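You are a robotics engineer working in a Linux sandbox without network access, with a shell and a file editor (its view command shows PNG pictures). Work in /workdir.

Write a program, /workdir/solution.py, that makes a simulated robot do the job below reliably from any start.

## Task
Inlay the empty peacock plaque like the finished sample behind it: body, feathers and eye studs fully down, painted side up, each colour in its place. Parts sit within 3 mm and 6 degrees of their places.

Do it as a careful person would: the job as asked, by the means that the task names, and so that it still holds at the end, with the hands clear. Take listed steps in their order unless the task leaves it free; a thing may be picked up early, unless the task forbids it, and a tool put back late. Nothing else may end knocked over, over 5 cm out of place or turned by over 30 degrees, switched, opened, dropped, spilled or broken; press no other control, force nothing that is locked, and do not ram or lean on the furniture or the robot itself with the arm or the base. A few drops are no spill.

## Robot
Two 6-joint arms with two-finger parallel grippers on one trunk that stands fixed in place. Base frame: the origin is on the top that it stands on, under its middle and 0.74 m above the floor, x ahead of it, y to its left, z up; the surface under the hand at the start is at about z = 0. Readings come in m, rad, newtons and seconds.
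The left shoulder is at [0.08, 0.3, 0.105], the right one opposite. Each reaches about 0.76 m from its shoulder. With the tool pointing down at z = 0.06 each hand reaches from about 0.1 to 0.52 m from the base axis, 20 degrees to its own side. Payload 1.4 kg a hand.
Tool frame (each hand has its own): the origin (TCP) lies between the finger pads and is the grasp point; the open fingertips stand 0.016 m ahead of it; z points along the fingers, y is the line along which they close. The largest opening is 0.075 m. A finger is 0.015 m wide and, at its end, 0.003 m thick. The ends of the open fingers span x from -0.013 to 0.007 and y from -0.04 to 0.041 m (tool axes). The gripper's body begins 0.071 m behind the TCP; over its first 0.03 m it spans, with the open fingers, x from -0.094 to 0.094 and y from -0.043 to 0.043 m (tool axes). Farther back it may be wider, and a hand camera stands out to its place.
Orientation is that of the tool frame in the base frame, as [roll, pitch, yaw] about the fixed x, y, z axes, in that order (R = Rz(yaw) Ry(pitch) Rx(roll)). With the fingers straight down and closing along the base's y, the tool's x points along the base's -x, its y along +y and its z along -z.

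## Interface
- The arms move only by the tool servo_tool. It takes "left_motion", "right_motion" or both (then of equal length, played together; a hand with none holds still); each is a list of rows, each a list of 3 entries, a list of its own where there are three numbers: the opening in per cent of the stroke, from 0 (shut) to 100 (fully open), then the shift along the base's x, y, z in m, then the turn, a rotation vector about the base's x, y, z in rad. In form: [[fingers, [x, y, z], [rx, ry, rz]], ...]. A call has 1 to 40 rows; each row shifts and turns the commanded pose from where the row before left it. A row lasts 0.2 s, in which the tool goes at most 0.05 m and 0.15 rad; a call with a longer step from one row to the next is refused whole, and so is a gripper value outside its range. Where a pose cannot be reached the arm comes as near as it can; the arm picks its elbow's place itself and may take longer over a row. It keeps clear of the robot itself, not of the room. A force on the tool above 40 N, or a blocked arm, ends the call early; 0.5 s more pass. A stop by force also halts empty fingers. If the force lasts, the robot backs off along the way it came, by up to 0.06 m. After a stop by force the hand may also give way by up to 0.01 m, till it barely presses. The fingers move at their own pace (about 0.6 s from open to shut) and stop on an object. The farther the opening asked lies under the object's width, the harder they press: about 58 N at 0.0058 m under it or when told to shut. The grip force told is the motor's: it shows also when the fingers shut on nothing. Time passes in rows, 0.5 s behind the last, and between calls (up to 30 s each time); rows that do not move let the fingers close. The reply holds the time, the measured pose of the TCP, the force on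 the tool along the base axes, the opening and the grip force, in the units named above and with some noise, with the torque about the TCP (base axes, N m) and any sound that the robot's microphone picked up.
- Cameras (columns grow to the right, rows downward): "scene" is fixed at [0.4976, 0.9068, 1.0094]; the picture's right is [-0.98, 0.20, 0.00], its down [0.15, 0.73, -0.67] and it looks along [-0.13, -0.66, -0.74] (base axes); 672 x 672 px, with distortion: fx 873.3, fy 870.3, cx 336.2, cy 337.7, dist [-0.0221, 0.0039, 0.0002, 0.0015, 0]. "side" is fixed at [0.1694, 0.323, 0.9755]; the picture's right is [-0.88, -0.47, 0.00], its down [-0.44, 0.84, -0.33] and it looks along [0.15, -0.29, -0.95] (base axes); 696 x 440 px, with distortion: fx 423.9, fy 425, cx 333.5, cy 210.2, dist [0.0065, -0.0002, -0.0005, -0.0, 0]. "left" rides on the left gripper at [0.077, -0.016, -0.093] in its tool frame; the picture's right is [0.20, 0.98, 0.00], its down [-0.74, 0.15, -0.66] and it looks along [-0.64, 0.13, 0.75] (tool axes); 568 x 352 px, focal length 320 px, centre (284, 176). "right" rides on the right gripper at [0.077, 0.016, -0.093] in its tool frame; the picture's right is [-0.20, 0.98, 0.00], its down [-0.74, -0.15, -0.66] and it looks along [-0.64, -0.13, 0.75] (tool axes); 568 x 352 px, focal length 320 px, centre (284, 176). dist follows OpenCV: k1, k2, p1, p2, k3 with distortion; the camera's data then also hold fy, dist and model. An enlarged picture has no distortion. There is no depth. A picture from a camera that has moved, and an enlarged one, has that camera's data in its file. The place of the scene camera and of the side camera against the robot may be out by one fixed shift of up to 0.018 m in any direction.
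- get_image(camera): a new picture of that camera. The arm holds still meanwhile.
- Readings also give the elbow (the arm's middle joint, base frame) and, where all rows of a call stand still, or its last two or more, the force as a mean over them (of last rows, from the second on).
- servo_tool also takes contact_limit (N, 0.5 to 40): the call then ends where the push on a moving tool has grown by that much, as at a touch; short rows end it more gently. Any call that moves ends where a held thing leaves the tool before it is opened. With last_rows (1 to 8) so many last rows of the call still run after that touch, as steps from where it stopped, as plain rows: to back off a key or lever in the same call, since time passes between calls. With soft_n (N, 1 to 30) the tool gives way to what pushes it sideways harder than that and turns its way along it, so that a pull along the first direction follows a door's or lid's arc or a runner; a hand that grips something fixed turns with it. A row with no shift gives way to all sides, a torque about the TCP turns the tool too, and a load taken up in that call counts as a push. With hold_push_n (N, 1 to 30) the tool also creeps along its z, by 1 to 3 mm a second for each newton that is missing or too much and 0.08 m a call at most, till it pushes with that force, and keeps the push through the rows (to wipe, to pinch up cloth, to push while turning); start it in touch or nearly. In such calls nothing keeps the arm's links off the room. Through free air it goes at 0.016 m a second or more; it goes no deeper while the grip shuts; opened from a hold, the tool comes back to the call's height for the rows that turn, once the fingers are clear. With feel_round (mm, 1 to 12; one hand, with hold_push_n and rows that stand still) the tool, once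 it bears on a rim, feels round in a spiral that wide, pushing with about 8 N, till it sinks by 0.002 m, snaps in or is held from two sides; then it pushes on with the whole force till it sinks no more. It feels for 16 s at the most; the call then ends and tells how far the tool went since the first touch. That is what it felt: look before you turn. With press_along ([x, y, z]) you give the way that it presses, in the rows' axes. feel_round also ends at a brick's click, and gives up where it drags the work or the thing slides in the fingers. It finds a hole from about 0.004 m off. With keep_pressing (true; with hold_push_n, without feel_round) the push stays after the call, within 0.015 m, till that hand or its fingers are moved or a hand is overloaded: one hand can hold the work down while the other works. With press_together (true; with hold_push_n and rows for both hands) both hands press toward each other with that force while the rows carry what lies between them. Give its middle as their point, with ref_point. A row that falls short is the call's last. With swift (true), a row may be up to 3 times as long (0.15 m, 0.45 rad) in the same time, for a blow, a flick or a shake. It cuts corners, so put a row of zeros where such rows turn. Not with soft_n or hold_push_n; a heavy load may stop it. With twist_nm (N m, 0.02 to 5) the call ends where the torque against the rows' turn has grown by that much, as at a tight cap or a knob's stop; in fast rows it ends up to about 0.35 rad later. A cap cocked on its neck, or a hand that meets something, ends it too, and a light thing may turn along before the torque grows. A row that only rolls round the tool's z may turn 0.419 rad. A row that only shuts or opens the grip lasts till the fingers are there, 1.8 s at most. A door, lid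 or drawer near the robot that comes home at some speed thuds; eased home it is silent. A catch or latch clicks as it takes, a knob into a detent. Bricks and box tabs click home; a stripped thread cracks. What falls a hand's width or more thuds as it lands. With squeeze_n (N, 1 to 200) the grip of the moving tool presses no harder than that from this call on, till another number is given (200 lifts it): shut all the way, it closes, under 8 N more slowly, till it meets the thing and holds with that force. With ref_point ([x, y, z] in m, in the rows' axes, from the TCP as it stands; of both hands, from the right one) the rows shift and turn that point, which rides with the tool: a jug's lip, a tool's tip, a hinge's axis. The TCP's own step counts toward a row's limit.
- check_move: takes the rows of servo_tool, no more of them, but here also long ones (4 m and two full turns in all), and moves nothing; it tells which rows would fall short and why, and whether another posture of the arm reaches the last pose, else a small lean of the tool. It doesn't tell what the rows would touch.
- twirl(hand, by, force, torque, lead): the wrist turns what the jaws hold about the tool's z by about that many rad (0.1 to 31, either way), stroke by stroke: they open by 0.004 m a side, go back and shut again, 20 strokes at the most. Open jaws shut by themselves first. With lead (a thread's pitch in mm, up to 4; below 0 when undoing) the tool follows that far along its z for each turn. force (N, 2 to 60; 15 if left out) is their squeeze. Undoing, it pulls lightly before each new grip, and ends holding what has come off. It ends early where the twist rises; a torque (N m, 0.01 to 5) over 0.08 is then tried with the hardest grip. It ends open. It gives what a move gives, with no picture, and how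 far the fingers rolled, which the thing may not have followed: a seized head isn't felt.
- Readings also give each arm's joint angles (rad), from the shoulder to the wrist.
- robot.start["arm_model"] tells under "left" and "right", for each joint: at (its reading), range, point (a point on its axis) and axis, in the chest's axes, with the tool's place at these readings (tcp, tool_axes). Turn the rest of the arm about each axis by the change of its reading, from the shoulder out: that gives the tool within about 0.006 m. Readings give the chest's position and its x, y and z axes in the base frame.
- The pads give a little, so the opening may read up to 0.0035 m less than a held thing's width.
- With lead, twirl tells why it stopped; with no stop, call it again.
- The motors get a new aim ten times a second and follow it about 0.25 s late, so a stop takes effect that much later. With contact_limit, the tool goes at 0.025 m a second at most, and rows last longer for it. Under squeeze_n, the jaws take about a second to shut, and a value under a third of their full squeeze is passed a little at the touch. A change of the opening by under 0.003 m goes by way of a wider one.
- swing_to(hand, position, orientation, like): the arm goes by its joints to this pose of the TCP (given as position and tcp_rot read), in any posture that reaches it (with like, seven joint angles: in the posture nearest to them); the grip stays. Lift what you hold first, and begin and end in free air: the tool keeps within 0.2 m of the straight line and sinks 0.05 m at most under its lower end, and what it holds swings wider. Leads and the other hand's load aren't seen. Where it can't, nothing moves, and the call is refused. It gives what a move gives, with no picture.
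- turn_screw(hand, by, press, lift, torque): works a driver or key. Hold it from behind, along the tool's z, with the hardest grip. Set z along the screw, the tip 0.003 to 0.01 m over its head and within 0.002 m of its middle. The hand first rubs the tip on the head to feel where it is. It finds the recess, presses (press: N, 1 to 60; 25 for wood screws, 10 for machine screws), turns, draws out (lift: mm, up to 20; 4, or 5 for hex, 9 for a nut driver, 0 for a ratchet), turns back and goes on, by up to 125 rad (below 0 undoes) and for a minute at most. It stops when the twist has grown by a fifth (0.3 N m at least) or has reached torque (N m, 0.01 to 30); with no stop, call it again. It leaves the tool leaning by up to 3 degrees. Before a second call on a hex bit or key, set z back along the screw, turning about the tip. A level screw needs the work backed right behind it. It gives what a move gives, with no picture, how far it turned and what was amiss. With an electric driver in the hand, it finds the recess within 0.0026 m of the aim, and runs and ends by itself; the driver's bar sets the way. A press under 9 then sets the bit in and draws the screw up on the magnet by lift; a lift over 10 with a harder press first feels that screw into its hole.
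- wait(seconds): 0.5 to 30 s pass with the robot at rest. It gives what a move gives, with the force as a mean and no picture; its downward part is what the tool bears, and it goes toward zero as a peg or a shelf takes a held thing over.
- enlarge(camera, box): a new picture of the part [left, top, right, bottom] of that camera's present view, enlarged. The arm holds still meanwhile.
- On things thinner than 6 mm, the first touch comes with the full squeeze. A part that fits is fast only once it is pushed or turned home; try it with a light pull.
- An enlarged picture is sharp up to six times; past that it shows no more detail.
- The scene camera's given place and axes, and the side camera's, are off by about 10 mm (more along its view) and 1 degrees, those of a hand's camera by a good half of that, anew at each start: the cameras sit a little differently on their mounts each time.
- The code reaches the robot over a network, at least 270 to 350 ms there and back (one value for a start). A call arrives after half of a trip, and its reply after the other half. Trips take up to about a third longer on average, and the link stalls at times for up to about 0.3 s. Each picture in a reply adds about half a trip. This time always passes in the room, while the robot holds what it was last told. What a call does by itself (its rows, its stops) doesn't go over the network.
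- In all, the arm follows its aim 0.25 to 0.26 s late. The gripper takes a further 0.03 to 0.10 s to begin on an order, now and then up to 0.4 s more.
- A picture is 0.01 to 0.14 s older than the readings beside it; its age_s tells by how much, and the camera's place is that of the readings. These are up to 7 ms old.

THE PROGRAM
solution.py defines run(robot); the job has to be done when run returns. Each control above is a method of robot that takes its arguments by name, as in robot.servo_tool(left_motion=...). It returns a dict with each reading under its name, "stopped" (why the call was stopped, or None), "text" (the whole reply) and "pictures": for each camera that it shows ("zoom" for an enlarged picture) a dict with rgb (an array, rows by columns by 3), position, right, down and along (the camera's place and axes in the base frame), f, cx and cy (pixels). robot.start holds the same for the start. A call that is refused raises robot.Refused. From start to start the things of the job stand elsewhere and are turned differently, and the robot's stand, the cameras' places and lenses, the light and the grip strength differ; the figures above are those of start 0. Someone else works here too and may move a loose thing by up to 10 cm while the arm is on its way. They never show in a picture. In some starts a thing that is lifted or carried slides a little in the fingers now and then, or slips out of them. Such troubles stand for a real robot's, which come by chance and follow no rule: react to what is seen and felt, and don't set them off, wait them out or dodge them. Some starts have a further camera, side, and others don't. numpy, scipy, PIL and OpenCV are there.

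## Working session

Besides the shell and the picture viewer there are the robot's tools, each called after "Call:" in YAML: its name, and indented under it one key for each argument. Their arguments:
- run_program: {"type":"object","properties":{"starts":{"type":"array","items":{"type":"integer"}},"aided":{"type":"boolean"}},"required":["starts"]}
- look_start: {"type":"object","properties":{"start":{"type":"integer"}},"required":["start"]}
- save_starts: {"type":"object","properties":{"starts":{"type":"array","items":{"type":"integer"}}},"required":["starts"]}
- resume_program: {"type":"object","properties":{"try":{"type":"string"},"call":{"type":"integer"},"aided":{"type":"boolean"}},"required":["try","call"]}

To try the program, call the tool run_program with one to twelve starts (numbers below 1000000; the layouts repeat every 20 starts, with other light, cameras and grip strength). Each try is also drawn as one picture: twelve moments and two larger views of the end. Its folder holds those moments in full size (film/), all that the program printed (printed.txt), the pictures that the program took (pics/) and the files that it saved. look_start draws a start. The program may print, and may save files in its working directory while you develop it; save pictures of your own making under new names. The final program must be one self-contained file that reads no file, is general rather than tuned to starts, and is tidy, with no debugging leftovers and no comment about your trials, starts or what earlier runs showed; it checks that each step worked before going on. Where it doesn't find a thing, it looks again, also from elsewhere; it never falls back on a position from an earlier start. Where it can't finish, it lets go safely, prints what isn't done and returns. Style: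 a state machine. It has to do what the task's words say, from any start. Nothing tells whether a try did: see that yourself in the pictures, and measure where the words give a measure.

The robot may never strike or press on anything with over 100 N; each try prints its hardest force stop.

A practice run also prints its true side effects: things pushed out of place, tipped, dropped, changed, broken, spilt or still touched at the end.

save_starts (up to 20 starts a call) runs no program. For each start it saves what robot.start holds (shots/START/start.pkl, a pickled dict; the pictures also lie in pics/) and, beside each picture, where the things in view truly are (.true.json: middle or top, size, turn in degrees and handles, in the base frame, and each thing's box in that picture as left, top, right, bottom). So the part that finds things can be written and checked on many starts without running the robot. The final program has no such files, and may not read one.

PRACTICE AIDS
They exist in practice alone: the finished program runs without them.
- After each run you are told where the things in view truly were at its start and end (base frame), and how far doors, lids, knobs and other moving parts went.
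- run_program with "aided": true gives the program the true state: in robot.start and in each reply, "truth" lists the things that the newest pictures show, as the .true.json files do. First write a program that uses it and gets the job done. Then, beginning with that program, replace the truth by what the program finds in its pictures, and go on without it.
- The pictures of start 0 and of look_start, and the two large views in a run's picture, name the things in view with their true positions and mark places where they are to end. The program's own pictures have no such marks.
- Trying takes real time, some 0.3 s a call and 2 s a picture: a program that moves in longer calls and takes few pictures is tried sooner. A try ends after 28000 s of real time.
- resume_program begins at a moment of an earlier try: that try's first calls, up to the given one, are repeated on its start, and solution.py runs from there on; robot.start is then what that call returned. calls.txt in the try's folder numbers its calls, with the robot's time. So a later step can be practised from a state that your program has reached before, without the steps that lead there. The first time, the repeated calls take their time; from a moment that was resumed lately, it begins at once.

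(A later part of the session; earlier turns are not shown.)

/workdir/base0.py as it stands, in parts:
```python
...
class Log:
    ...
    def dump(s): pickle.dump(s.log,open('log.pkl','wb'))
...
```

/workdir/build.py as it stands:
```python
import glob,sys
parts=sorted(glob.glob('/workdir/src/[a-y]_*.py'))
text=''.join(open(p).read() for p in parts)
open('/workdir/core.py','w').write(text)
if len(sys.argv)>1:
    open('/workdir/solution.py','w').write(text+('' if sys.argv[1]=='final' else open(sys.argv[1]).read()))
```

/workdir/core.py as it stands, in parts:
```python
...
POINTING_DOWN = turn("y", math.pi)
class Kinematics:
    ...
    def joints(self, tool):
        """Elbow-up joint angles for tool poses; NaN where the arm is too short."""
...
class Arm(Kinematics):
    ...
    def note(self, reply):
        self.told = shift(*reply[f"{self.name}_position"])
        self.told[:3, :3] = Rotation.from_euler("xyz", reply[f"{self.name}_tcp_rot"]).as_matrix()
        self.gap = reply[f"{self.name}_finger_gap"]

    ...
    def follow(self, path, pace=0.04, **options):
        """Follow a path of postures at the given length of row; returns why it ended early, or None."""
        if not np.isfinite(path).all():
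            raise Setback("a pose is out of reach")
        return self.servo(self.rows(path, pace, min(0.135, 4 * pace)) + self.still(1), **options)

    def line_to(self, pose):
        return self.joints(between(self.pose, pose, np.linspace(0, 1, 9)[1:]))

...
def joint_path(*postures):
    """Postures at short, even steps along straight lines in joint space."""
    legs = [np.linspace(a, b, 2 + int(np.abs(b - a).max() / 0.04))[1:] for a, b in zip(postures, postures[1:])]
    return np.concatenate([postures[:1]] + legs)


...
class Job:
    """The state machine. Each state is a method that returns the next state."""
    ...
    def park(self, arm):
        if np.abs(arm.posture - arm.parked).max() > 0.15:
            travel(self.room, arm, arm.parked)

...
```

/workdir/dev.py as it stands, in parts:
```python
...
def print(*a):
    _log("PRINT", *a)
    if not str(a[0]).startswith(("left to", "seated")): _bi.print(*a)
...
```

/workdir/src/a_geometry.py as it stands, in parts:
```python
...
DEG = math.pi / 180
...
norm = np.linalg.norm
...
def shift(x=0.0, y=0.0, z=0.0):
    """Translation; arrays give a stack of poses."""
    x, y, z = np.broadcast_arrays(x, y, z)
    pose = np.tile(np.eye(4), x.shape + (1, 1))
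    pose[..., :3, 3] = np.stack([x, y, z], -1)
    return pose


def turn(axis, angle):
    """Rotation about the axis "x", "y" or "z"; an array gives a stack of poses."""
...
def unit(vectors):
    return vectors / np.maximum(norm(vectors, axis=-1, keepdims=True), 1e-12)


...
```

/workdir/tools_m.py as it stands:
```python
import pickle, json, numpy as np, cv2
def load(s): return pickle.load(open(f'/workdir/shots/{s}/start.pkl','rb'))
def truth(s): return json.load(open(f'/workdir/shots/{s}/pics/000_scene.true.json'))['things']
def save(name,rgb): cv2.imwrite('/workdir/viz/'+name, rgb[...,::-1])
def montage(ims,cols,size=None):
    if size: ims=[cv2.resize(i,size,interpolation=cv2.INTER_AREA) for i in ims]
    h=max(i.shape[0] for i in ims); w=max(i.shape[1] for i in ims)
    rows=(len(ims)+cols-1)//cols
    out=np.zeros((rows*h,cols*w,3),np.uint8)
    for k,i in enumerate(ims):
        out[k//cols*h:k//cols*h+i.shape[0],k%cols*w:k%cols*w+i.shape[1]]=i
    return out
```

```bash
cd /workdir; cut -c1-210 runs/007_start3/dev.txt | awk '/STATE CARRY/{c++} c==2' | head -75
```

```text
[ 105  264.9  291] STATE CARRY 
[ 106  266.3  292]   servo r 3 g0 [-0.1 -0.4 26.9] [ 0. -0. -0.] -> [139.5 152.2  78.6] F [-2.1 -5.3 -3. ] gap 43.2 29N   {"right joints allow a turn about the tool's z of": [1.745, -2.443]}
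[ 107  269.6  296]   servo r 12 g0 [146.2 -59.3  -3.9] [  1.6   1.1 -62. ] -> [284.8  94.5  72.4] F [-0.2  1.3 -0.2] gap 43.2 29N   {"right joints allow a turn about the tool's z of": [1.047, -3.142]}
[ 108  270.9  297]   servo r 2 g0 [ 1.  -1.5 -6.7] [-0.2 -0.1 -0.4] -> [285.2  92.5  67.7] F [-2.9 -4.6 -0.1] gap 43.2 29N   {"right joints allow a turn about the tool's z of": [1.047, -3.142]}
[ 109  272.1  298]   servo r 2 g0 [ 0.6  0.5 -2. ] [ 0.3 -0.1  0.2] -> [286.1  93.4  66.5] F [0.8 1.  0.5] gap 43.2 28N   {"right joints allow a turn about the tool's z of": [1.047, -3.142]}
[ 109  272.1  298] STATE ALIGN 
[ 110  272.1  299]   look r x1.0 q [ 59.  41. -29. -19.  -9. -58.]
[ 110  272.1  299]     fit sight_held blue [295.9  74.5  37.8  -0.4  -0.   -1.9] moved [ 0.4 -0.3  0.3 -0.4  0.   0. ] s0.90 n145
[ 110  272.1  299]     fit sight_seat cream [323.5  71.8  28.6   0.1   0.5  -1.9] moved [-0.1 -1.9  0.6  0.1  0.5 -0. ] s1.00 n446
[ 111  274.2  301]   servo r 3 g0 [ 0.1 -2.  -6.5] [0.5 0.6 0. ] -> [287.3  91.   57.5] F [1.2 2.4 0.3] gap 43.2 29N   {"right joints allow a turn about the tool's z of": [1.047, -3.142]}
[ 112  275.4  303]   servo r 2 g0 [-1.1  0.4  2.5] [0.2 0.2 0.2] -> [286.3  90.9  59.8] F [0.8 2.1 0.2] gap 43.2 29N   {"right joints allow a turn about the tool's z of": [1.047, -3.142]}
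[ 113  276.7  304]   servo r 2 g0 [-0.1  0.5  0.2] [-0.1  0.1  0.2] -> [286.5  90.8  59.9] F [ 2.1  1.9 -0.1] gap 43.2 28N   {"right joints allow a turn about the tool's z of": [1.047, -3.142]}
[ 114  276.7  305]   look r x1.0 q [ 58.  40. -26. -22.  -8. -58.]
[ 114  276.7  305]     fit sight_held blue [296.2  72.2  30.9   0.3   0.2  -2. ] moved [ 0.3  0.  -0.3  0.1 -0.1 -0. ] s0.83 n134
[ 114  276.7  305]     fit sight_seat cream [323.1  72.4  28.9   0.2   0.5  -1.8] moved [-0.6 -1.3  0.9  0.2  0.5  0.1] s1.00 n436
[ 115  278.7  307]   servo r 2 g0 [-1.   1.1  0.6] [-0.1  0.4  0.2] -> [285.1  91.4  61.7] F [ 0.1 -1.7 -0.5] gap 43.2 29N   {"right joints allow a turn about the tool's z of": [1.047, -3.142]}
[ 116  279.9  307]   servo r 2 g0 [ 0.4  0.5 -1.2] [-0.2  0.2 -0.2] -> [285.4  92.6  63.1] F [-2.6 -2.7 -0.6] gap 43.2 29N   {"right joints allow a turn about the tool's z of": [1.047, -3.142]}
[ 117  281.1  309]   servo r 2 g0 [ 0.1 -0.7 -2.6] [-0.3 -0.2 -0.2] -> [285.7  92.8  62. ] F [-0.5 -0.6 -0.7] gap 43.2 29N   {"right joints allow a turn about the tool's z of": [1.047, -3.142]}
[ 118  281.1  310]   look r x1.0 q [ 58.  41. -28. -20.  -7. -58.]
[ 118  281.1  310]     fit sight_held blue [295.3  74.2  33.6   0.3   1.   -2. ] moved [-0.2 -0.   0.2 -0.1  0.1  0. ] s0.89 n145
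[ 118  281.1  310]     fit sight_seat cream [323.2  72.3  28.5   0.1   0.6  -1.8] moved [-0.4 -1.4  0.5  0.1  0.6  0. ] s1.00 n448
[ 119  283.1  311]   servo r 2 g0 [-0.1 -0.9 -2.2] [-0.1 -0.4  0.2] -> [285.1  91.9  56.7] F [1.1 1.5 0.5] gap 43.2 28N   {"right joints allow a turn about the tool's z of": [1.047, -3.142]}
[ 120  284.3  312]   servo r 2 g0 [ 0.5 -0.   3.1] [ 0.4 -0.3  0.2] -> [285.2  91.5  58. ] F [3.8 6.7 0.8] gap 43.2 29N   {"right joints allow a turn about the tool's z of": [1.047, -3.142]}
[ 121  285.6  314]   servo r 2 g0 [0.4 0.4 1.8] [ 0.4 -0.  -0.1] -> [286.2  91.6  60. ] F [ 0.3  0.4 -0.2] gap 43.2 28N   {"right joints allow a turn about the tool's z of": [1.047, -3.142]}
[ 122  285.6  315]   look r x1.0 q [ 58.  40. -26. -21.  -8. -58.]
[ 122  285.6  315]     fit sight_held blue [295.9  72.8  31.6   0.2   0.2  -1.9] moved [ 0.1 -0.  -0.1 -0.  -0.   0. ] s0.85 n138
[ 122  285.6  315]     fit sight_seat cream [322.8  72.1  28.9   0.1   0.5  -1.7] moved [-0.8 -1.7  0.9  0.1  0.5  0.2] s1.00 n440
[ 123  287.5  316]   servo r 2 g0 [-0.9  0.   0. ] [-0.1  0.3  0.2] -> [285.4  91.5  60.3] F [-1.7 -1.8 -0.2] gap 43.2 29N   {"right joints allow a turn about the tool's z of": [1.047, -3.142]}
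[ 124  288.7  317]   servo r 2 g0 [-0.1  0.1 -0.3] [-0.2 -0.  -0.2] -> [285.2  92.4  63.3] F [1.8 4.8 0.6] gap 43.2 28N   {"right joints allow a turn about the tool's z of": [1.047, -3.142]}
[ 125  290.0  318]   servo r 2 g0 [ 0.1 -0.8 -3.3] [-0.3  0.  -0.4] -> [285.3  90.7  58.1] F [-1.3 -3.9 -0.9] gap 43.2 29N   {"right joints allow a turn about the tool's z of": [1.047, -3.142]}
[ 126  290.0  320]   look r x1.0 q [ 58.  41. -26. -21.  -8. -58.]
[ 126  290.0  320]     fit sight_held blue [295.   72.1  29.6   0.1   0.4  -1.8] moved [-0.   0.  -0.   0.2 -0.   0. ] s0.83 n134
[ 126  290.0  320]     fit sight_seat cream [322.6  72.3  28.7   0.1   0.5  -1.7] moved [-1.  -1.4  0.7  0.1  0.5  0.2] s1.00 n437
[ 127  292.0  321]   servo r 2 g0 [-0.4  1.   1.8] [-0.   0.1  0.1] -> [285.3  91.8  61.1] F [-1.1 -2.5 -0.5] gap 43.2 29N   {"right joints allow a turn about the tool's z of": [1.047, -3.142]}
[ 128  293.2  322]   servo r 2 g0 [-0.4 -0.1 -1.2] [-0.1  0.4  0.1] -> [285.3  91.7  60.3] F [-0.6 -1.7 -0.3] gap 43.2 29N   {"right joints allow a turn about the tool's z of": [1.047, -3.142]}
[ 129  294.5  323]   servo r 2 g0 [-0.4  0.  -0.4] [-0.2 -0.1  0.2] -> [284.9  91.7  59.5] F [-1.  -2.  -0.3] gap 43.2 28N   {"right joints allow a turn about the tool's z of": [1.047, -3.142]}
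[ 130  294.5  324]   look r x1.0 q [ 58.  41. -27. -21.  -8. -58.]
[ 130  294.5  324]     fit sight_held blue [294.7  72.7  30.8  -0.3   0.7  -1.8] moved [ 0.  -0.   0.  -0.1 -0.  -0. ] s0.83 n135
[ 130  294.5  324]     fit sight_seat cream [322.4  72.4  28.4   0.1   0.5  -1.6] moved [-1.3 -1.4  0.4  0.1  0.5  0.3] s1.00 n438
[ 131  296.4  326]   servo r 2 g0 [-0.4  0.3  0.5] [ 0.4 -0.1  0.2] -> [284.4  91.7  57.2] F [-3.3 -6.8 -2.4] gap 43.2 29N   {"right joints allow a turn about the tool's z of": [1.047, -3.142]}
[ 132  297.7  327]   servo r 2 g0 [0.1 0.3 2.8] [ 0.4 -0.1 -0. ] -> [284.6  92.9  59.8] F [-0.9 -2.1  0.1] gap 43.2 29N   {"right joints allow a turn about the tool's z of": [1.047, -3.142]}
[ 133  298.9  329]   servo r 2 g0 [-0.1 -0.9  0.2] [-0.2 -0.1 -0. ] -> [285.1  91.6  59.4] F [1.7 1.6 0.4] gap 43.2 29N   {"right joints allow a turn about the tool's z of": [1.047, -3.142]}
[ 134  298.9  330]   look r x1.0 q [ 58.  41. -27. -21.  -8. -58.]
[ 134  298.9  330]     fit sight_held blue [294.8  72.9  30.7   0.2   0.7  -1.8] moved [ 0.  0. -0.  0. -0. -0.] s0.82 n133
[ 134  298.9  330]     fit sight_seat cream [323.   72.2  28.6   0.2   0.5  -1.7] moved [-0.7 -1.5  0.6  0.2  0.6  0.2] s1.00 n439
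[ 134  298.9  330] STATE INSERT 
[ 135  301.7  333]   servo r 6 g0 [ 0.1  0.1 -9.6] [ 0. -0. -0.] -> [284.8  92.1  52.5] F [3.3 6.3 1.7] gap 43.2 28N {'contact_limit': 10}  {"right joints allow a turn about the tool's z of": [1.047, -3.142]}
[ 135  301.7  333] PRINT left to go 0.0026200482275556426
[ 135  301.7  333] STATE RELEASE 
[ 136  303.3  334]   servo r 3 g69 [0. 0. 0.] [0. 0. 0.] -> [284.8  92.   52.1] F [-0.1 -0.7  0.6] gap 52.2 0N {'squeeze_n': 30.0}  {"right joints allow a turn about the tool's z of": [1.047, -3.142]}
[ 137  305.0  336]   servo r 4 g69 [-0.1 -0.2 20. ] [ 0. -0. -0.] -> [284.1  90.5  68.5] F [-0.2  0.2 -0.3] gap 52.2 0N   {"right joints allow a turn about the tool's z of": [1.047, -3.142]}
[ 138  306.4  337]   servo r 3 g69 [-0.3 -0.4 35. ] [-0. -0. -0.] -> [284.5  90.6 109.5] F [-4.1 -8.5 -3.7] gap 52.2 0N   {"right joints allow a turn about the tool's z of": [1.047, -3.142]}
[ 139  307.7  338]   servo r 2 g69 [-0.7 -0.5 -6. ] [-0.3  0.3 -0.1] -> [284.2  90.2 103.6] F [0.9 2.3 1.1] gap 52.2 0N   {"right joints allow a turn about the tool's z of": [1.047, -3.142]}
[ 139  307.7  338] STATE CHECK 
[ 140  307.7  339]   look r x1.0 q [ 58.  41. -38. -11.  -8. -58.]
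[ 140  307.7  339]     fit sight_seat cream [322.2  72.2  28.4   0.1   0.6  -1.6] moved [-1.4 -1.5  0.4  0.1  0.6  0.2] s1.00 n550
[ 140  307.7  339]     fit check blue [294.1  72.9  20.5   0.5   0.9  -1.3] moved [-0.1 -0.1 -0.2  0.4  0.4  0.3] s0.79 n122
[ 140  307.7  339] PRINT seated [-0.1 -0.1 -0.2  6.6  6.6  5.4] 0.7870967741935484
[ 140  307.7  339] STATE CHOOSE missing {'orange': 1} known 12
[ 140  307.7  339] STATE APPROACH feather 6 purple at [ 339.4 -225.2    2.5   -0.4   -0.4  -74.7] seat right tilt 0 cost 0.1 goal [339.7 -38.4  20.    0.    0.  -81.9]
[ 141  312.5  342]   servo r 15 g75 [  61.4 -299.9  -15.4] [-16.2   7.1 105.9] -> [ 345.1 -208.    85.6] F [1.8 1.6 0.7] gap 56.2 0N   {"right joints allow a turn about the tool's z of": [3.665, -0.524]}
[ 142  312.5  343]   look r x1.0 q [ 28.   5.  19. -26.  -3.  79.]
[ 142  312.5  343]     det purple [ 338.  -223.2   -1.6   -0.2    0.2  -74.6] s0.83 n166
[ 142  312.5  343]     det orange [ 433.  -166.2   10.6  -44.    81.9   44.1] s0.83 n60
[ 142  312.5  343]     det yellow [ 457.4 -255.3   -0.4    0.1   -0.2    0. ] s0.85 n29
[ 142  312.5  344]     fit approach purple [ 338.  -223.1   -1.8   -0.3    0.3  -74.6] moved [-0.1 -0.  -0.2 -0.1  0.1  0. ] s0.83 n168
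[ 142  312.5  344] STATE GRIP 
[ 143  316.3  347]   servo r 3 g75 [ -0.4   0.4 -36.9] [0.8 0.5 0.3] -> [ 345.7 -207.8   51.9] F [2.1 2.1 0.8] gap 56.2 0N   {"right joints allow a turn about the tool's z of": [3.665, -0.524]}
[ 144  317.6  348]   servo r 2 g75 [-1.   0.2 -3.2] [-0.2  0.5 -0. ] -> [ 344.  -207.3   48.4] F [-2.1 -0.7  0.1] gap 56.2 0N   {"right joints allow a turn about the tool's z of": [3.665, -0.524]}
[ 145  319.4  349]   servo r 3 g75 [  1.   -0.2 -19.7] [-0.   0.  -0.2] -> [ 343.8 -208.6   28.8] F [-0.7 -0.1  1.7] gap 56.2 0N {'contact_limit': 15}  {"right joints allow a turn about the tool's z of": [3.665
[ 146  321.5  350]   servo r 3 g0 [0. 0. 0.] [0. 0. 0.] -> [ 343.4 -208.4   26.9] F [-0.6 -0.8  0.6] gap 40.0 29N {'squeeze_n': 30.0}  {"right joints allow a turn about the tool's z of": [3.665, -0.524]}
[ 147  323.1  351]   servo r 4 g0 [-0.2 -0.1 20. ] [0. 0. 0.] -> [ 343.2 -208.3   43.3] F [-0.1  0.1 -1.5] gap 40.0 30N   {"right joints allow a turn about the tool's z of": [3.665, -0.524]}
```

```bash
cd /workdir && grep -E "STATE (APPROACH|SEARCH|READ|SURVEY|CALIB)|PRINT" runs/007_start3/dev.txt | cut -c1-200; tail -22 runs/007_start3/dev.txt | cut -c1-200 | head -14
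```

```text
[   4    9.0    9] STATE CALIBRATE 
[  33   76.3   75] STATE READ_SAMPLE plaque [323.7  73.7  28.    0.    0.   -1.9] [-1.9  0.1 -0.3 -2.4  0.7 -1.5] [ 0.7 -4.9 -4.2 -0.4 -0.6 -0.1] [-3.   0.5  0.3  2.1  2.1  1. ] [ 0.2 -3.3  3.9 -0.3  
[  35   83.5   81] STATE SURVEY blue green purple teal green teal purple orange yellow pink yellow orange pink
[  54  140.5  143] STATE SURVEY blue green purple teal green teal purple orange yellow pink yellow orange pink
[  74  202.5  219] STATE APPROACH body blue at [ 585.  -133.3   -2.3   -0.1    0.     1.8] stage right tilt 42 cost 6.3 goal [154.3 136.4   0.    0.    0.   60. ]
[  98  251.3  276] STATE APPROACH body blue at [155.  141.    4.3   1.1  -1.1  60.1] seat right tilt 8 cost 0.3 goal [295.7  74.6  20.    0.    0.   -1.9]
[ 135  301.7  333] PRINT left to go 0.0026200482275556426
[ 140  307.7  339] PRINT seated [-0.1 -0.1 -0.2  6.6  6.6  5.4] 0.7870967741935484
[ 140  307.7  339] STATE APPROACH feather 6 purple at [ 339.4 -225.2    2.5   -0.4   -0.4  -74.7] seat right tilt 0 cost 0.1 goal [339.7 -38.4  20.    0.    0.  -81.9]
[ 162  343.4  374] PRINT left to go 0.0007558660022836811
[ 167  349.3  380] PRINT seated [  0.4  -0.1   0.4 -12.3 -15.3  -1.9] 0.9341317365269461
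[ 167  349.3  380] STATE APPROACH feather 5 teal at [438.9 363.    1.3  -0.1  -0.3  98.1] seat left tilt 8 cost 0.6 goal [396.7 -12.9  20.    0.    0.  -49.9]
[ 170  358.0  389] PRINT the teal part is not where it was
[ 170  358.0  389] STATE SEARCH 
[ 172  364.4  395] STATE APPROACH feather 5 teal at [430.3 362.2  -1.9   0.1  -0.   98.8] seat left tilt 8 cost 0.6 goal [396.7 -12.9  20.    0.    0.  -49.9]
[ 219  433.4  478] PRINT left to go 0.0038773236486582385
[ 223  438.2  483] PRINT seated [-0.6  0.4 -0.3 -1.7  3.3 -0.2] 0.9436619718309859
[ 223  438.2  483] STATE APPROACH feather 1 green at [172.3 -83.1   0.4  -0.2  -0.1 -20.8] seat left tilt 0 cost 0.1 goal [347.  184.5  20.    0.    0.   78.1]
[ 258  489.6  549] PRINT left to go 0.0025026160517986618
[ 263  495.5  556] PRINT seated [ -0.7  -0.5   0.6 -10.3   5.8  -5.7] 0.9364161849710982
[ 263  495.5  556] STATE APPROACH feather 2 purple at [338.5 377.7  -0.7   0.4  -0.   66.6] seat left tilt 0 cost 0.1 goal [402.1 155.3  20.    0.    0.   46.1]
[ 309  556.5  633] PRINT left to go 0.0030843091659887023
[ 314  562.5  639] PRINT seated [ -0.4  -0.6  -0.7 -16.1   9.9  -6.2] 1.0
[ 314  562.5  640] STATE APPROACH feather 3 teal at [248.2 320.8   2.1   0.3   0.  -58.3] seat left tilt 8 cost 1.2 goal [433.5 101.3  20.    0.    0.   14.1]
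[ 364  629.1  724] PRINT left to go 0.004725791598116312
[ 381  649.7  754] PRINT left to go 0.0021033441330466415
[ 386  655.5  761] PRINT seated [ 0.2  0.2 -0.1 -3.9 14.   1.6] 0.8428571428571429
[ 386  655.5  761] STATE APPROACH feather 4 green at [530.6 366.5  -1.3   0.3   0.1  67.6] seat left tilt 8 cost 1.1 goal [431.4  39.   20.    0.    0.  -17.9]
[ 414  698.7  810] PRINT left to go 0.0031800813462727583
[ 419  704.8  817] PRINT seated [ -0.8   0.2  -0.2 -13.9   4.8   2.1] 0.9253731343283582
[ 419  704.8  818] STATE APPROACH stud 1 orange at [ 266.7 -320.2    0.4   -0.3    0.1   -0. ] stage right tilt 10 cost 3.5 goal [135. -55.   0.   0.   0.  75.]
[ 422  713.5  827] STATE APPROACH stud 1 orange at [ 256.8 -311.4   -4.3   -0.    -0.3    0. ] stage right tilt 10 cost 3.5 goal [135. -55.   0.   0.   0.  75.]
[ 434  736.6  848] PRINT set_down: the part in the hand is not recognised
[ 434  736.6  848] PRINT not done: the orange stud 1
[ 434  736.6  848] PRINT not done: the yellow stud 2
[ 434  736.6  848] PRINT not done: the pink stud 3
[ 434  736.6  848] PRINT not done: the yellow stud 4
[ 434  736.6  848] PRINT not done: the orange stud 5
[ 434  736.6  848] PRINT not done: the pink stud 6
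[ 427  724.2  837]   servo r 3 g45 [  0.4  -1.  -19.3] [-0.1  0.2 -0.2] -> [ 267.8 -304.5   34.4] F [-4.8 -0.9 -0.8] gap 33.8 0N {'contact_limit': 15}  {"right joints allow a turn about the tool's z o
[ 428  726.4  838]   servo r 3 g0 [0. 0. 0.] [0. 0. 0.] -> [ 267.7 -304.6   33.5] F [ 0.4  0.2 -0.1] gap 18.7 26N {'squeeze_n': 30.0}  {"right joints allow a turn about the tool's z of": [2.094, -2.09
[ 429  728.1  840]   servo r 4 g0 [-0.3 -0.  20. ] [-0. -0. -0.] -> [ 266.9 -304.6   49.7] F [-0.2  0.9 -1.3] gap 18.7 25N   {"right joints allow a turn about the tool's z of": [2.094, -2.094]}
[ 429  728.1  840] STATE CARRY 
[ 430  729.6  841]   servo r 3 g0 [-0.4 -0.  32.7] [ 0. -0.  0.] -> [ 265.3 -304.7   82.5] F [-0.1  0.1 -1.4] gap 18.7 26N   {"right joints allow a turn about the tool's z of": [2.094, -2.094]}
[ 431  733.4  844]   servo r 15 g0 [-135.9  261.8    0.4] [ 0.4 -0.3 75. ] -> [130.9 -44.5  85.7] F [ 0.1 -1.4  0.5] gap 18.7 25N   {"right joints allow a turn about the tool's z of": [2.094, -2.094]}
[ 432  735.3  846]   servo r 5 g0 [ -1.4   2.  -39.9] [-0.9  0.3  0.4] -> [128.9 -40.7  47.1] F [1.4 0.5 2. ] gap 18.7 25N   {"right joints allow a turn about the tool's z of": [2.094, -2.094]}
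[ 433  736.6  847]   servo r 2 g0 [ 0.6 -1.8 -1.3] [ 0.2 -0.1 -0.3] -> [130.1 -42.2  44.1] F [-1.   0.5  0.2] gap 18.7 25N   {"right joints allow a turn about the tool's z of": [2.094, -2.094]}
[ 433  736.6  847] STATE SET_DOWN 
[ 434  736.6  848]   look r x1.0 q [ 76.  19.  14. -24.  -2.   1.]
[ 434  736.6  848]     fit sight_held orange [135.6 -54.5   8.5   0.4  -0.1  75.1] moved [ 0.6 -0.4  1.   0.2 -0.5 -0. ] s0.80 n24
[ 434  736.6  848] PRINT set_down: the part in the hand is not recognised
[ 434  736.6  848] STATE RECOVER 
[ 434  736.6  848] STATE FINISH 
```

```bash
cd /workdir && sed -n 112,114p runs/007_start3/calls.txt | cut -c1-300; cat > an7.py <<'EOF'
import re,sys,numpy as np
from tools_m import load
np.set_printoptions(precision=1,suppress=True,linewidth=170)
st=load(3); cmd={h[0]:np.array(st[h+'_position'])*1e3 for h in('left','right')}; state=''
for l in open('runs/007_start3/dev.txt'):
    if 'STATE' in l: state=l.split('STATE')[1].split()[0]
    m=re.match(r'\[ *(\d+).*?servo (\w) (\d+) g\d+ \[(.*?)\] \[(.*?)\] -> \[(.*?)\] F \[(.*?)\]',l)
    if m:
        h=m[2]; d=np.array(m[4].split(),float); cmd[h]+=d; p=np.array(m[6].split(),float); n=int(m[1])
        u=p[:2]-[60,300 if h=='l' else -300]; u/=np.linalg.norm(u); e=p-cmd[h]
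        if 106<=n<=163 or 176<=n<=200: print(n,state[:5],h,m[3],'d',np.array([d[:2]@u,d[:2]@[-u[1],u[0]],d[2]]),'e',np.array([e[:2]@u,e[:2]@[-u[1],u[0]],e[2]]))
EOF
python3 an7.py
```

```text
112 275.4 s servo_tool
113 276.7 s servo_tool
114 277.1 s get_image
106 CARRY r 3 d [-0.4  0.  26.9] e [-1.7 -1.1 -0.3]
107 CARRY r 12 d [  20.9 -156.4   -3.9] e [-0.3 -0.1 -2.6]
108 CARRY r 2 d [-0.8 -1.6 -6.7] e [-1.   0.2 -0.6]
109 CARRY r 2 d [ 0.7 -0.3 -2. ] e [-0.5  0.1  0.2]
111 ALIGN r 3 d [-1.7 -1.1 -6.5] e [-0.3 -1.  -2.3]
112 ALIGN r 2 d [-0.2  1.2  2.5] e [-0.7 -1.3 -2.5]
113 ALIGN r 2 d [0.4 0.3 0.2] e [-1.1 -1.9 -2.6]
115 ALIGN r 2 d [0.5 1.4 0.6] e [-1.7 -1.8 -1.4]
116 ALIGN r 2 d [ 0.6 -0.1 -1.2] e [-1.2 -1.4  1.2]
117 ALIGN r 2 d [-0.6 -0.4 -2.6] e [-0.3 -1.1  2.7]
119 ALIGN r 2 d [-0.8 -0.4 -2.2] e [-0.5 -0.7 -0.4]
120 ALIGN r 2 d [ 0.2 -0.4  3.1] e [-1.1 -0.5 -2.2]
121 ALIGN r 2 d [ 0.5 -0.1  1.8] e [-1.  -1.2 -2. ]
123 ALIGN r 2 d [-0.4  0.8  0. ] e [-1.1 -1.3 -1.7]
124 ALIGN r 2 d [ 0.   0.1 -0.3] e [-0.4 -0.8  1.6]
125 ALIGN r 2 d [-0.6 -0.5 -3.3] e [-1.2 -1.3 -0.3]
127 ALIGN r 2 d [0.7 0.8 1.8] e [-0.9 -1.6  0.9]
128 ALIGN r 2 d [-0.3  0.3 -1.2] e [-0.7 -1.9  1.3]
129 ALIGN r 2 d [-0.2  0.3 -0.4] e [-0.7 -1.9  0.9]
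131 ALIGN r 2 d [0.1 0.5 0.5] e [-1.1 -2.  -1.9]
132 ALIGN r 2 d [0.3 0.1 2.8] e [-0.2 -1.6 -2.1]
133 ALIGN r 2 d [-0.8 -0.4  0.2] e [-0.3 -2.3 -2.7]
135 INSER r 6 d [ 0.1 -0.  -9.6] e [-0.1 -1.8  0. ]
136 RELEA r 3 d [0. 0. 0.] e [-0.2 -1.8 -0.4]
137 RELEA r 4 d [-0.2 -0.  20. ] e [-1.6 -2.  -4. ]
138 RELEA r 3 d [-0.5  0.1 35. ] e [-0.8 -2.3  2. ]
139 RELEA r 2 d [-0.8  0.4 -6. ] e [-0.6 -2.6  2.1]
141 APPRO r 15 d [ -33.7 -304.3  -15.4] e [ 1.4 -0.6 -0.5]
143 GRIP r 3 d [ -0.3   0.5 -36.9] e [ 2.3 -1.1  2.7]
144 GRIP r 2 d [-0.9  0.5 -3.2] e [ 1.7 -0.6  2.4]
145 GRIP r 3 d [  0.9  -0.5 -19.7] e [ 0.2 -1.2  2.5]
146 GRIP r 3 d [0. 0. 0.] e [-0.1 -0.9  0.6]
147 GRIP r 4 d [-0.2 -0.  20. ] e [-0.  -0.7 -3. ]
148 CARRY r 3 d [-0.4 -0.1 31.4] e [-0.  -0.4 -2.9]
149 CARRY r 9 d [129.9 138.3  -0.4] e [ 0.1 -2.1  1.7]
150 CARRY r 3 d [ -0.1   1.7 -13.6] e [-0.2 -1.8  3.5]
151 CARRY r 2 d [ 0.2 -0.2 -1.8] e [-0.9 -2.   0.7]
152 CARRY r 2 d [0.8 0.2 2.8] e [ 0.3 -2.3  1.2]
154 ALIGN r 3 d [-3.7 -0.2 -4.8] e [ 0.1 -2.1 -1.7]
155 ALIGN r 3 d [ 0.3 -0.3  2.9] e [ 0.4 -1.6 -1.1]
156 ALIGN r 2 d [-0.4 -0.5 -0.6] e [ 0.5 -1.2 -0.9]
158 ALIGN r 2 d [ 0.2 -1.3 -2.6] e [ 0.1 -1.   1.3]
159 ALIGN r 2 d [ 0.4 -0.2 -2.2] e [ 0.5 -0.4  2.5]
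160 ALIGN r 2 d [-0.4 -0.6 -1.2] e [ 0.2 -1.1  3. ]
162 INSER r 7 d [  0.1  -0.  -11.1] e [ 0.3 -1.1  3.7]
163 RELEA r 3 d [0. 0. 0.] e [ 0.3 -1.2  3.4]
176 GRIP l 2 d [-0.7  0.  -3.2] e [-0.5 -0.8  1.4]
177 GRIP l 3 d [ -0.3   0.8 -19.2] e [ 0.3 -0.9  1.6]
178 GRIP l 3 d [0. 0. 0.] e [-0.7 -0.6 -0.9]
179 GRIP l 3 d [ 0.  0. 20.] e [-2.  -0.4 -4.5]
180 CARRY l 3 d [ 0.1 -0.  31.7] e [-2.4 -0.4 -4.8]
181 CARRY l 27 d [ 221.1 -285.9    0.5] e [-1.1  0.6  0.7]
182 CARRY l 3 d [ -0.2  -2.8 -14.5] e [-1.1  0.4  0.5]
184 ALIGN l 3 d [-0.8 -2.9 -5.2] e [-1.8  0.4 -3.3]
185 ALIGN l 2 d [ 0.7 -0.   3.8] e [-1.5  0.7 -5.3]
186 ALIGN l 2 d [-0.3 -0.3  2. ] e [-0.8  0.8 -5.7]
188 ALIGN l 2 d [-0.5  0.4  0.4] e [-0.3  0.  -2.9]
189 ALIGN l 2 d [-0.5  0.7 -2.8] e [-0.6  0.8 -0.1]
190 ALIGN l 2 d [ 0.3 -0.8 -2.8] e [-0.2  0.1  1.8]
192 ALIGN l 2 d [-0.4  0.7 -2.1] e [-0.3 -0.8  0.2]
193 ALIGN l 2 d [0.  0.8 1.6] e [-0.5 -0.7 -1. ]
194 ALIGN l 2 d [ 0.2 -0.1  1.2] e [-0.5 -0.7 -1.2]
196 ALIGN l 3 d [ 0.4  1.3 -0.2] e [ 0.1  0.2 -2.4]
197 ALIGN l 2 d [-0.5 -0.9  1.2] e [-1.   0.6 -4.2]
198 ALIGN l 2 d [ 1.  -0.4  1.8] e [-0.4  0.3 -2.4]
200 ALIGN l 3 d [-1.1 -0.7 -1.2] e [-0.6  0.2  0.1]
```

```bash
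cd /workdir && cat > exp1.py <<'EOF'

import pickle
def run(robot):
    job=Job(robot); arm=job.arms[0]; job.park(job.arms[1]); job.park(arm)
    goal=shift(0.40,0.12,0.14)@turn('z',0.3)@POINTING_DOWN
    arm.follow(joint_path(arm.posture,arm.joints(goal))[1:]); arm.follow(arm.line_to(shift(0,0,-0.06)@goal))
    rng=np.random.default_rng(0); cum=np.zeros(6); out=[]
    def go(tag,steps,**k):
        nonlocal cum
        steps=np.array(steps,float); cum=cum+steps.sum(0)
        o=robot.servo_tool(left_motion=[[100,s[:3].tolist(),s[3:].tolist()] for s in steps],**k); arm.note(o)
        out.append((tag,cum.copy(),arm.told.copy(),o['t'],o['left_contact_force'],o['stopped']))
    Z=np.zeros(6)
    for i in range(14): go('hold',[Z])
    def target(): return np.r_[rng.uniform(-.002,.002,2),0,0,0,rng.uniform(-.01,.01)]-cum*[1,1,0,1,1,1]
    dz=lambda z:np.array([0,0,z,0,0,0.])
    for i in range(10):
        go('plain',[target(),Z]); go('plain+down',[dz(-.002)]*4); go('up',[dz(.008),Z])
        go('long',[target()]+[Z]*10)
        A=np.array([.003,.003,.004,.015,.015,.02]); pts=[A,-A*.8,A*.6,-A*.4,A*.2,Z,Z]; t=target()
        go('dither',[t]+list(np.diff([Z]+pts,axis=0))); go('dither+down',[dz(-.002)]*4); go('up',[dz(.008),Z])
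        go('merged',[target()]+[dz(-.002)]*5); go('up',[dz(.01),Z])
        go('fast',[target()+dz(-.01)]); go('up',[dz(.01),Z])
    pickle.dump(out,open('exp.pkl','wb'))
EOF
python3 build.py exp1.py; cat > an8.py <<'EOF'
from off import *
import sys,glob
for f in sorted(glob.glob(f'runs/{sys.argv[1]}_*/exp.pkl')):
    O=pickle.load(open(f,'rb')); T0=O[0][2]; u=unit(T0[:2,3]-[.06,.3]); M=np.array([[*u,0],[-u[1],u[0],0],[0,0,1]])
    E=np.array([np.r_[M@(T[:3,3]-T0[:3,3]-c[:3])*1e3,M@(Rotation.from_matrix(T[:3,:3]@T0[:3,:3].T).as_rotvec()-c[3:])/DEG] for _,c,T,*_ in O]); E-=E.mean(0); tags=np.array([o[0] for o in O])
    print(f); print('hold rad',E[:14,0],'\n     tan',E[:14,1],'\n     z  ',E[:14,2])
    for t in dict.fromkeys(tags): print(t.ljust(12),'mean',E[tags==t].mean(0),'std',E[tags==t].std(0))
    for a in('plain','dither'):
        i=np.where(tags==a)[0]; d=E[i+1]-E[i]; print(a,'change in descent',d.mean(0),d.std(0))
EOF
```

```text
(no output)
```

Call:
run_program:
  starts: [3,25]

```text
start 3: the program ran to its end; ended at 208 s after 128 calls; force stops 0; side effects: none; picture: runs/008_start3/film.png
truly, at the start (base frame, m): peacock body middle [0.607, -0.113, 0.01], turned -86.0 degrees; tail feather middle [0.514, 0.367, 0.01], turned -21.0 degrees; eye stud middle [0.442, -0.145, 0.016], turned -51.0 degrees; tail feather middle [0.34, -0.202, 0.01], turned -163.0 degrees; eye stud middle [0.465, -0.241, 0.016], turned 29.0 degrees; tail feather middle [0.226, 0.329, 0.01], turned -146.0 degrees; eye stud middle [0.522, -0.172, 0.016], turned -61.0 degrees; tail feather middle [0.16, -0.075, 0.01], turned -109.0 degrees; eye stud middle [0.526, -0.24, 0.016], turned -74.0 degrees; tail feather middle [0.418, 0.357, 0.01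], turned 11.0 degrees; eye stud middle [0.269, -0.305, 0.016], turned -121.0 degrees; tail feather middle [0.321, 0.371, 0.01], turned -21.0 degrees; eye stud middle [0.43, -0.285, 0.016], turned -68.0 degrees; lotus petal middle [0.293, 0.499, 0.053], turned -90.0 degrees; empty peacock plaque middle [0.364, 0.08, 0.02], turned -90.0 degrees; plaque jig middle [0.364, 0.08, 0.009], turned -90.0 degrees
truly, at the end (base frame, m): peacock body middle [0.607, -0.113, 0.01], turned -86.0 degrees; tail feather middle [0.514, 0.367, 0.01], turned -21.0 degrees; eye stud middle [0.442, -0.145, 0.016], turned -51.0 degrees; tail feather middle [0.34, -0.202, 0.01], turned -163.0 degrees; eye stud middle [0.465, -0.241, 0.016], turned 29.0 degrees; tail feather middle [0.226, 0.329, 0.01], turned -146.0 degrees; eye stud middle [0.522, -0.172, 0.016], turned -61.0 degrees; tail feather middle [0.16, -0.075, 0.01], turned -109.0 degrees; eye stud middle [0.526, -0.24, 0.016], turned -74.0 degrees; tail feather middle [0.418, 0.357, 0.01], turned 11.0 degrees; eye stud middle [0.269, -0.305, 0.016], turned -121.0 degrees; tail feather middle [0.321, 0.371, 0.01], turned -21.0 degrees; eye stud middle [0.43, -0.285, 0.016], turned -68.0 degrees; plaque jig middle [0.364, 0.08, 0.009], turned -90.0 degrees; empty peacock plaque middle [0.364, 0.08, 0.02], turned -90.0 degrees; finished sample middle [0.641, 0.094, 0.121], turned -92.0 degrees

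start 25: the program ran to its end; ended at 212 s after 128 calls; force stops 0; side effects: none; picture: runs/008_start25/film.png
truly, at the start (base frame, m): peacock body middle [0.419, -0.12, 0.01], turned -91.0 degrees; tail feather middle [0.555, 0.402, 0.01], turned -14.0 degrees; eye stud middle [0.527, -0.186, 0.016], turned -89.0 degrees; tail feather middle [0.326, -0.137, 0.01], turned -177.0 degrees; eye stud middle [0.299, -0.288, 0.016], turned -115.0 degrees; tail feather middle [0.165, 0.397, 0.01], turned -17.0 degrees; eye stud middle [0.488, -0.17, 0.016], turned -87.0 degrees; tail feather middle [0.159, -0.002, 0.01], turned -172.0 degrees; eye stud middle [0.587, -0.196, 0.016], turned 83.0 degrees; tail feather middle [0.478, 0.396, 0.01], turned 16.0 degrees; eye stud middle [0.365, -0.246, 0.016], turned -153.0 degrees; tail feather middle [0.291, 0.364, 0.01], turned 3.0 degrees; eye stud middle [0.458, -0.268, 0.016], turned -96.0 degrees; empty peacock plaque middle [0.364, 0.13, 0.02], turned -90.0 degrees; plaque jig middle [0.364, 0.13, 0.009], turned -90.0 degrees; finished sample middle [0.629, 0.152, 0.121], turned -83.0 degrees
truly, at the end (base frame, m): peacock body middle [0.419, -0.12, 0.01], turned -91.0 degrees; tail feather middle [0.555, 0.402, 0.01], turned -14.0 degrees; eye stud middle [0.527, -0.186, 0.016], turned -89.0 degrees; tail feather middle [0.326, -0.137, 0.01], turned -177.0 degrees; eye stud middle [0.299, -0.288, 0.016], turned -115.0 degrees; tail feather middle [0.165, 0.397, 0.01], turned -17.0 degrees; eye stud middle [0.488, -0.17, 0.016], turned -87.0 degrees; tail feather middle [0.159, -0.002, 0.01], turned -172.0 degrees; eye stud middle [0.587, -0.196, 0.016], turned 83.0 degrees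; tail feather middle [0.478, 0.396, 0.01], turned 16.0 degrees; eye stud middle [0.365, -0.246, 0.016], turned -153.0 degrees; tail feather middle [0.291, 0.364, 0.01], turned 3.0 degrees; eye stud middle [0.458, -0.268, 0.016], turned -96.0 degrees; plaque jig middle [0.364, 0.13, 0.009], turned -90.0 degrees; empty peacock plaque middle [0.364, 0.13, 0.02], turned -90.0 degrees; finished sample middle [0.629, 0.152, 0.121], turned -83.0 degrees
```

```bash
cd /workdir; python3 an8.py 008
```

```text
runs/008_start25/exp.pkl
hold rad [-0.38 -0.47 -0.47 -0.47 -0.47 -0.47 -0.61 -0.61 -0.61 -0.61 -0.61 -0.61 -0.7  -0.78] 
     tan [-0.2  -0.25 -0.25 -0.25 -0.25 -0.25 -0.21 -0.21 -0.21 -0.21 -0.21 -0.21 -0.25 -0.52] 
     z   [0.82 0.82 0.72 0.72 0.62 0.62 0.62 0.52 0.52 0.52 0.42 0.42 0.42 0.12]
hold         mean [-0.56 -0.25  0.56  0.02 -0.37 -0.06] std [0.1  0.08 0.18 0.   0.   0.  ]
plain        mean [ 0.32 -0.03 -0.27  0.02 -0.03 -0.04] std [0.87 0.9  1.32 0.08 0.27 0.2 ]
plain+down   mean [-0.22 -0.    0.78 -0.    0.08 -0.05] std [0.52 0.51 0.96 0.07 0.22 0.13]
up           mean [-0.12  0.02 -1.23 -0.02  0.08  0.01] std [0.77 0.55 1.56 0.08 0.27 0.16]
long         mean [ 0.64  0.09 -0.76  0.04  0.    0.02] std [0.35 0.55 1.23 0.06 0.34 0.27]
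dither       mean [-0.1   0.1  -0.38 -0.02  0.18 -0.  ] std [0.34 0.64 0.77 0.09 0.11 0.08]
dither+down  mean [ 0.13  0.02  1.01 -0.01  0.14  0.01] std [0.73 0.36 1.37 0.09 0.19 0.08]
merged       mean [ 0.13  0.12  1.29 -0.02  0.01  0.  ] std [0.36 0.52 0.86 0.08 0.18 0.21]
fast         mean [ 0.38 -0.05  2.47  0.03 -0.21  0.1 ] std [0.8  0.8  2.28 0.07 0.29 0.24]
plain change in descent [-0.54  0.03  1.05 -0.02  0.11 -0.01] [0.84 0.71 1.51 0.05 0.19 0.11]
dither change in descent [ 0.22 -0.08  1.39  0.   -0.04  0.01] [0.73 0.72 0.83 0.06 0.17 0.06]
runs/008_start3/exp.pkl
hold rad [-0.5  -0.5  -0.59 -0.59 -0.59 -0.67 -0.67 -0.67 -0.76 -0.76 -0.76 -0.76 -0.85 -0.85] 
     tan [-0.34 -0.34 -0.39 -0.39 -0.39 -0.44 -0.44 -0.44 -0.48 -0.48 -0.48 -0.48 -0.53 -0.53] 
     z   [2.19 2.09 2.09 1.99 1.99 1.99 1.89 1.89 1.79 1.79 1.79 1.69 1.69 1.69]
hold         mean [-0.68 -0.44  1.89  0.04 -0.16 -0.06] std [0.11 0.06 0.16 0.02 0.02 0.07]
plain        mean [ 0.19  0.16 -0.74 -0.   -0.01 -0.02] std [0.79 0.54 1.32 0.07 0.26 0.2 ]
plain+down   mean [ 0.46 -0.03  1.29 -0.01 -0.08  0.01] std [0.49 0.56 1.51 0.06 0.27 0.17]
up           mean [-0.3   0.04 -1.78 -0.01  0.13  0.01] std [0.55 0.57 1.41 0.06 0.22 0.13]
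long         mean [ 0.3  -0.02 -0.7  -0.02 -0.02 -0.02] std [0.61 0.52 1.4  0.04 0.19 0.22]
dither       mean [-0.09  0.16 -0.5   0.    0.14  0.02] std [0.48 0.4  0.77 0.08 0.11 0.06]
dither+down  mean [ 0.46 -0.15  1.23 -0.02 -0.03  0.  ] std [0.39 0.38 1.37 0.06 0.15 0.09]
merged       mean [ 0.4   0.26  1.47 -0.   -0.07  0.02] std [0.48 0.45 1.04 0.04 0.25 0.12]
fast         mean [ 0.41  0.07  2.42  0.02 -0.24  0.03] std [0.24 0.92 1.81 0.07 0.21 0.16]
plain change in descent [ 0.27 -0.19  2.03 -0.01 -0.07  0.02] [1.02 0.43 1.24 0.04 0.22 0.1 ]
dither change in descent [ 0.55 -0.31  1.73 -0.02 -0.17 -0.02] [0.8  0.43 1.2  0.05 0.11 0.07]
```

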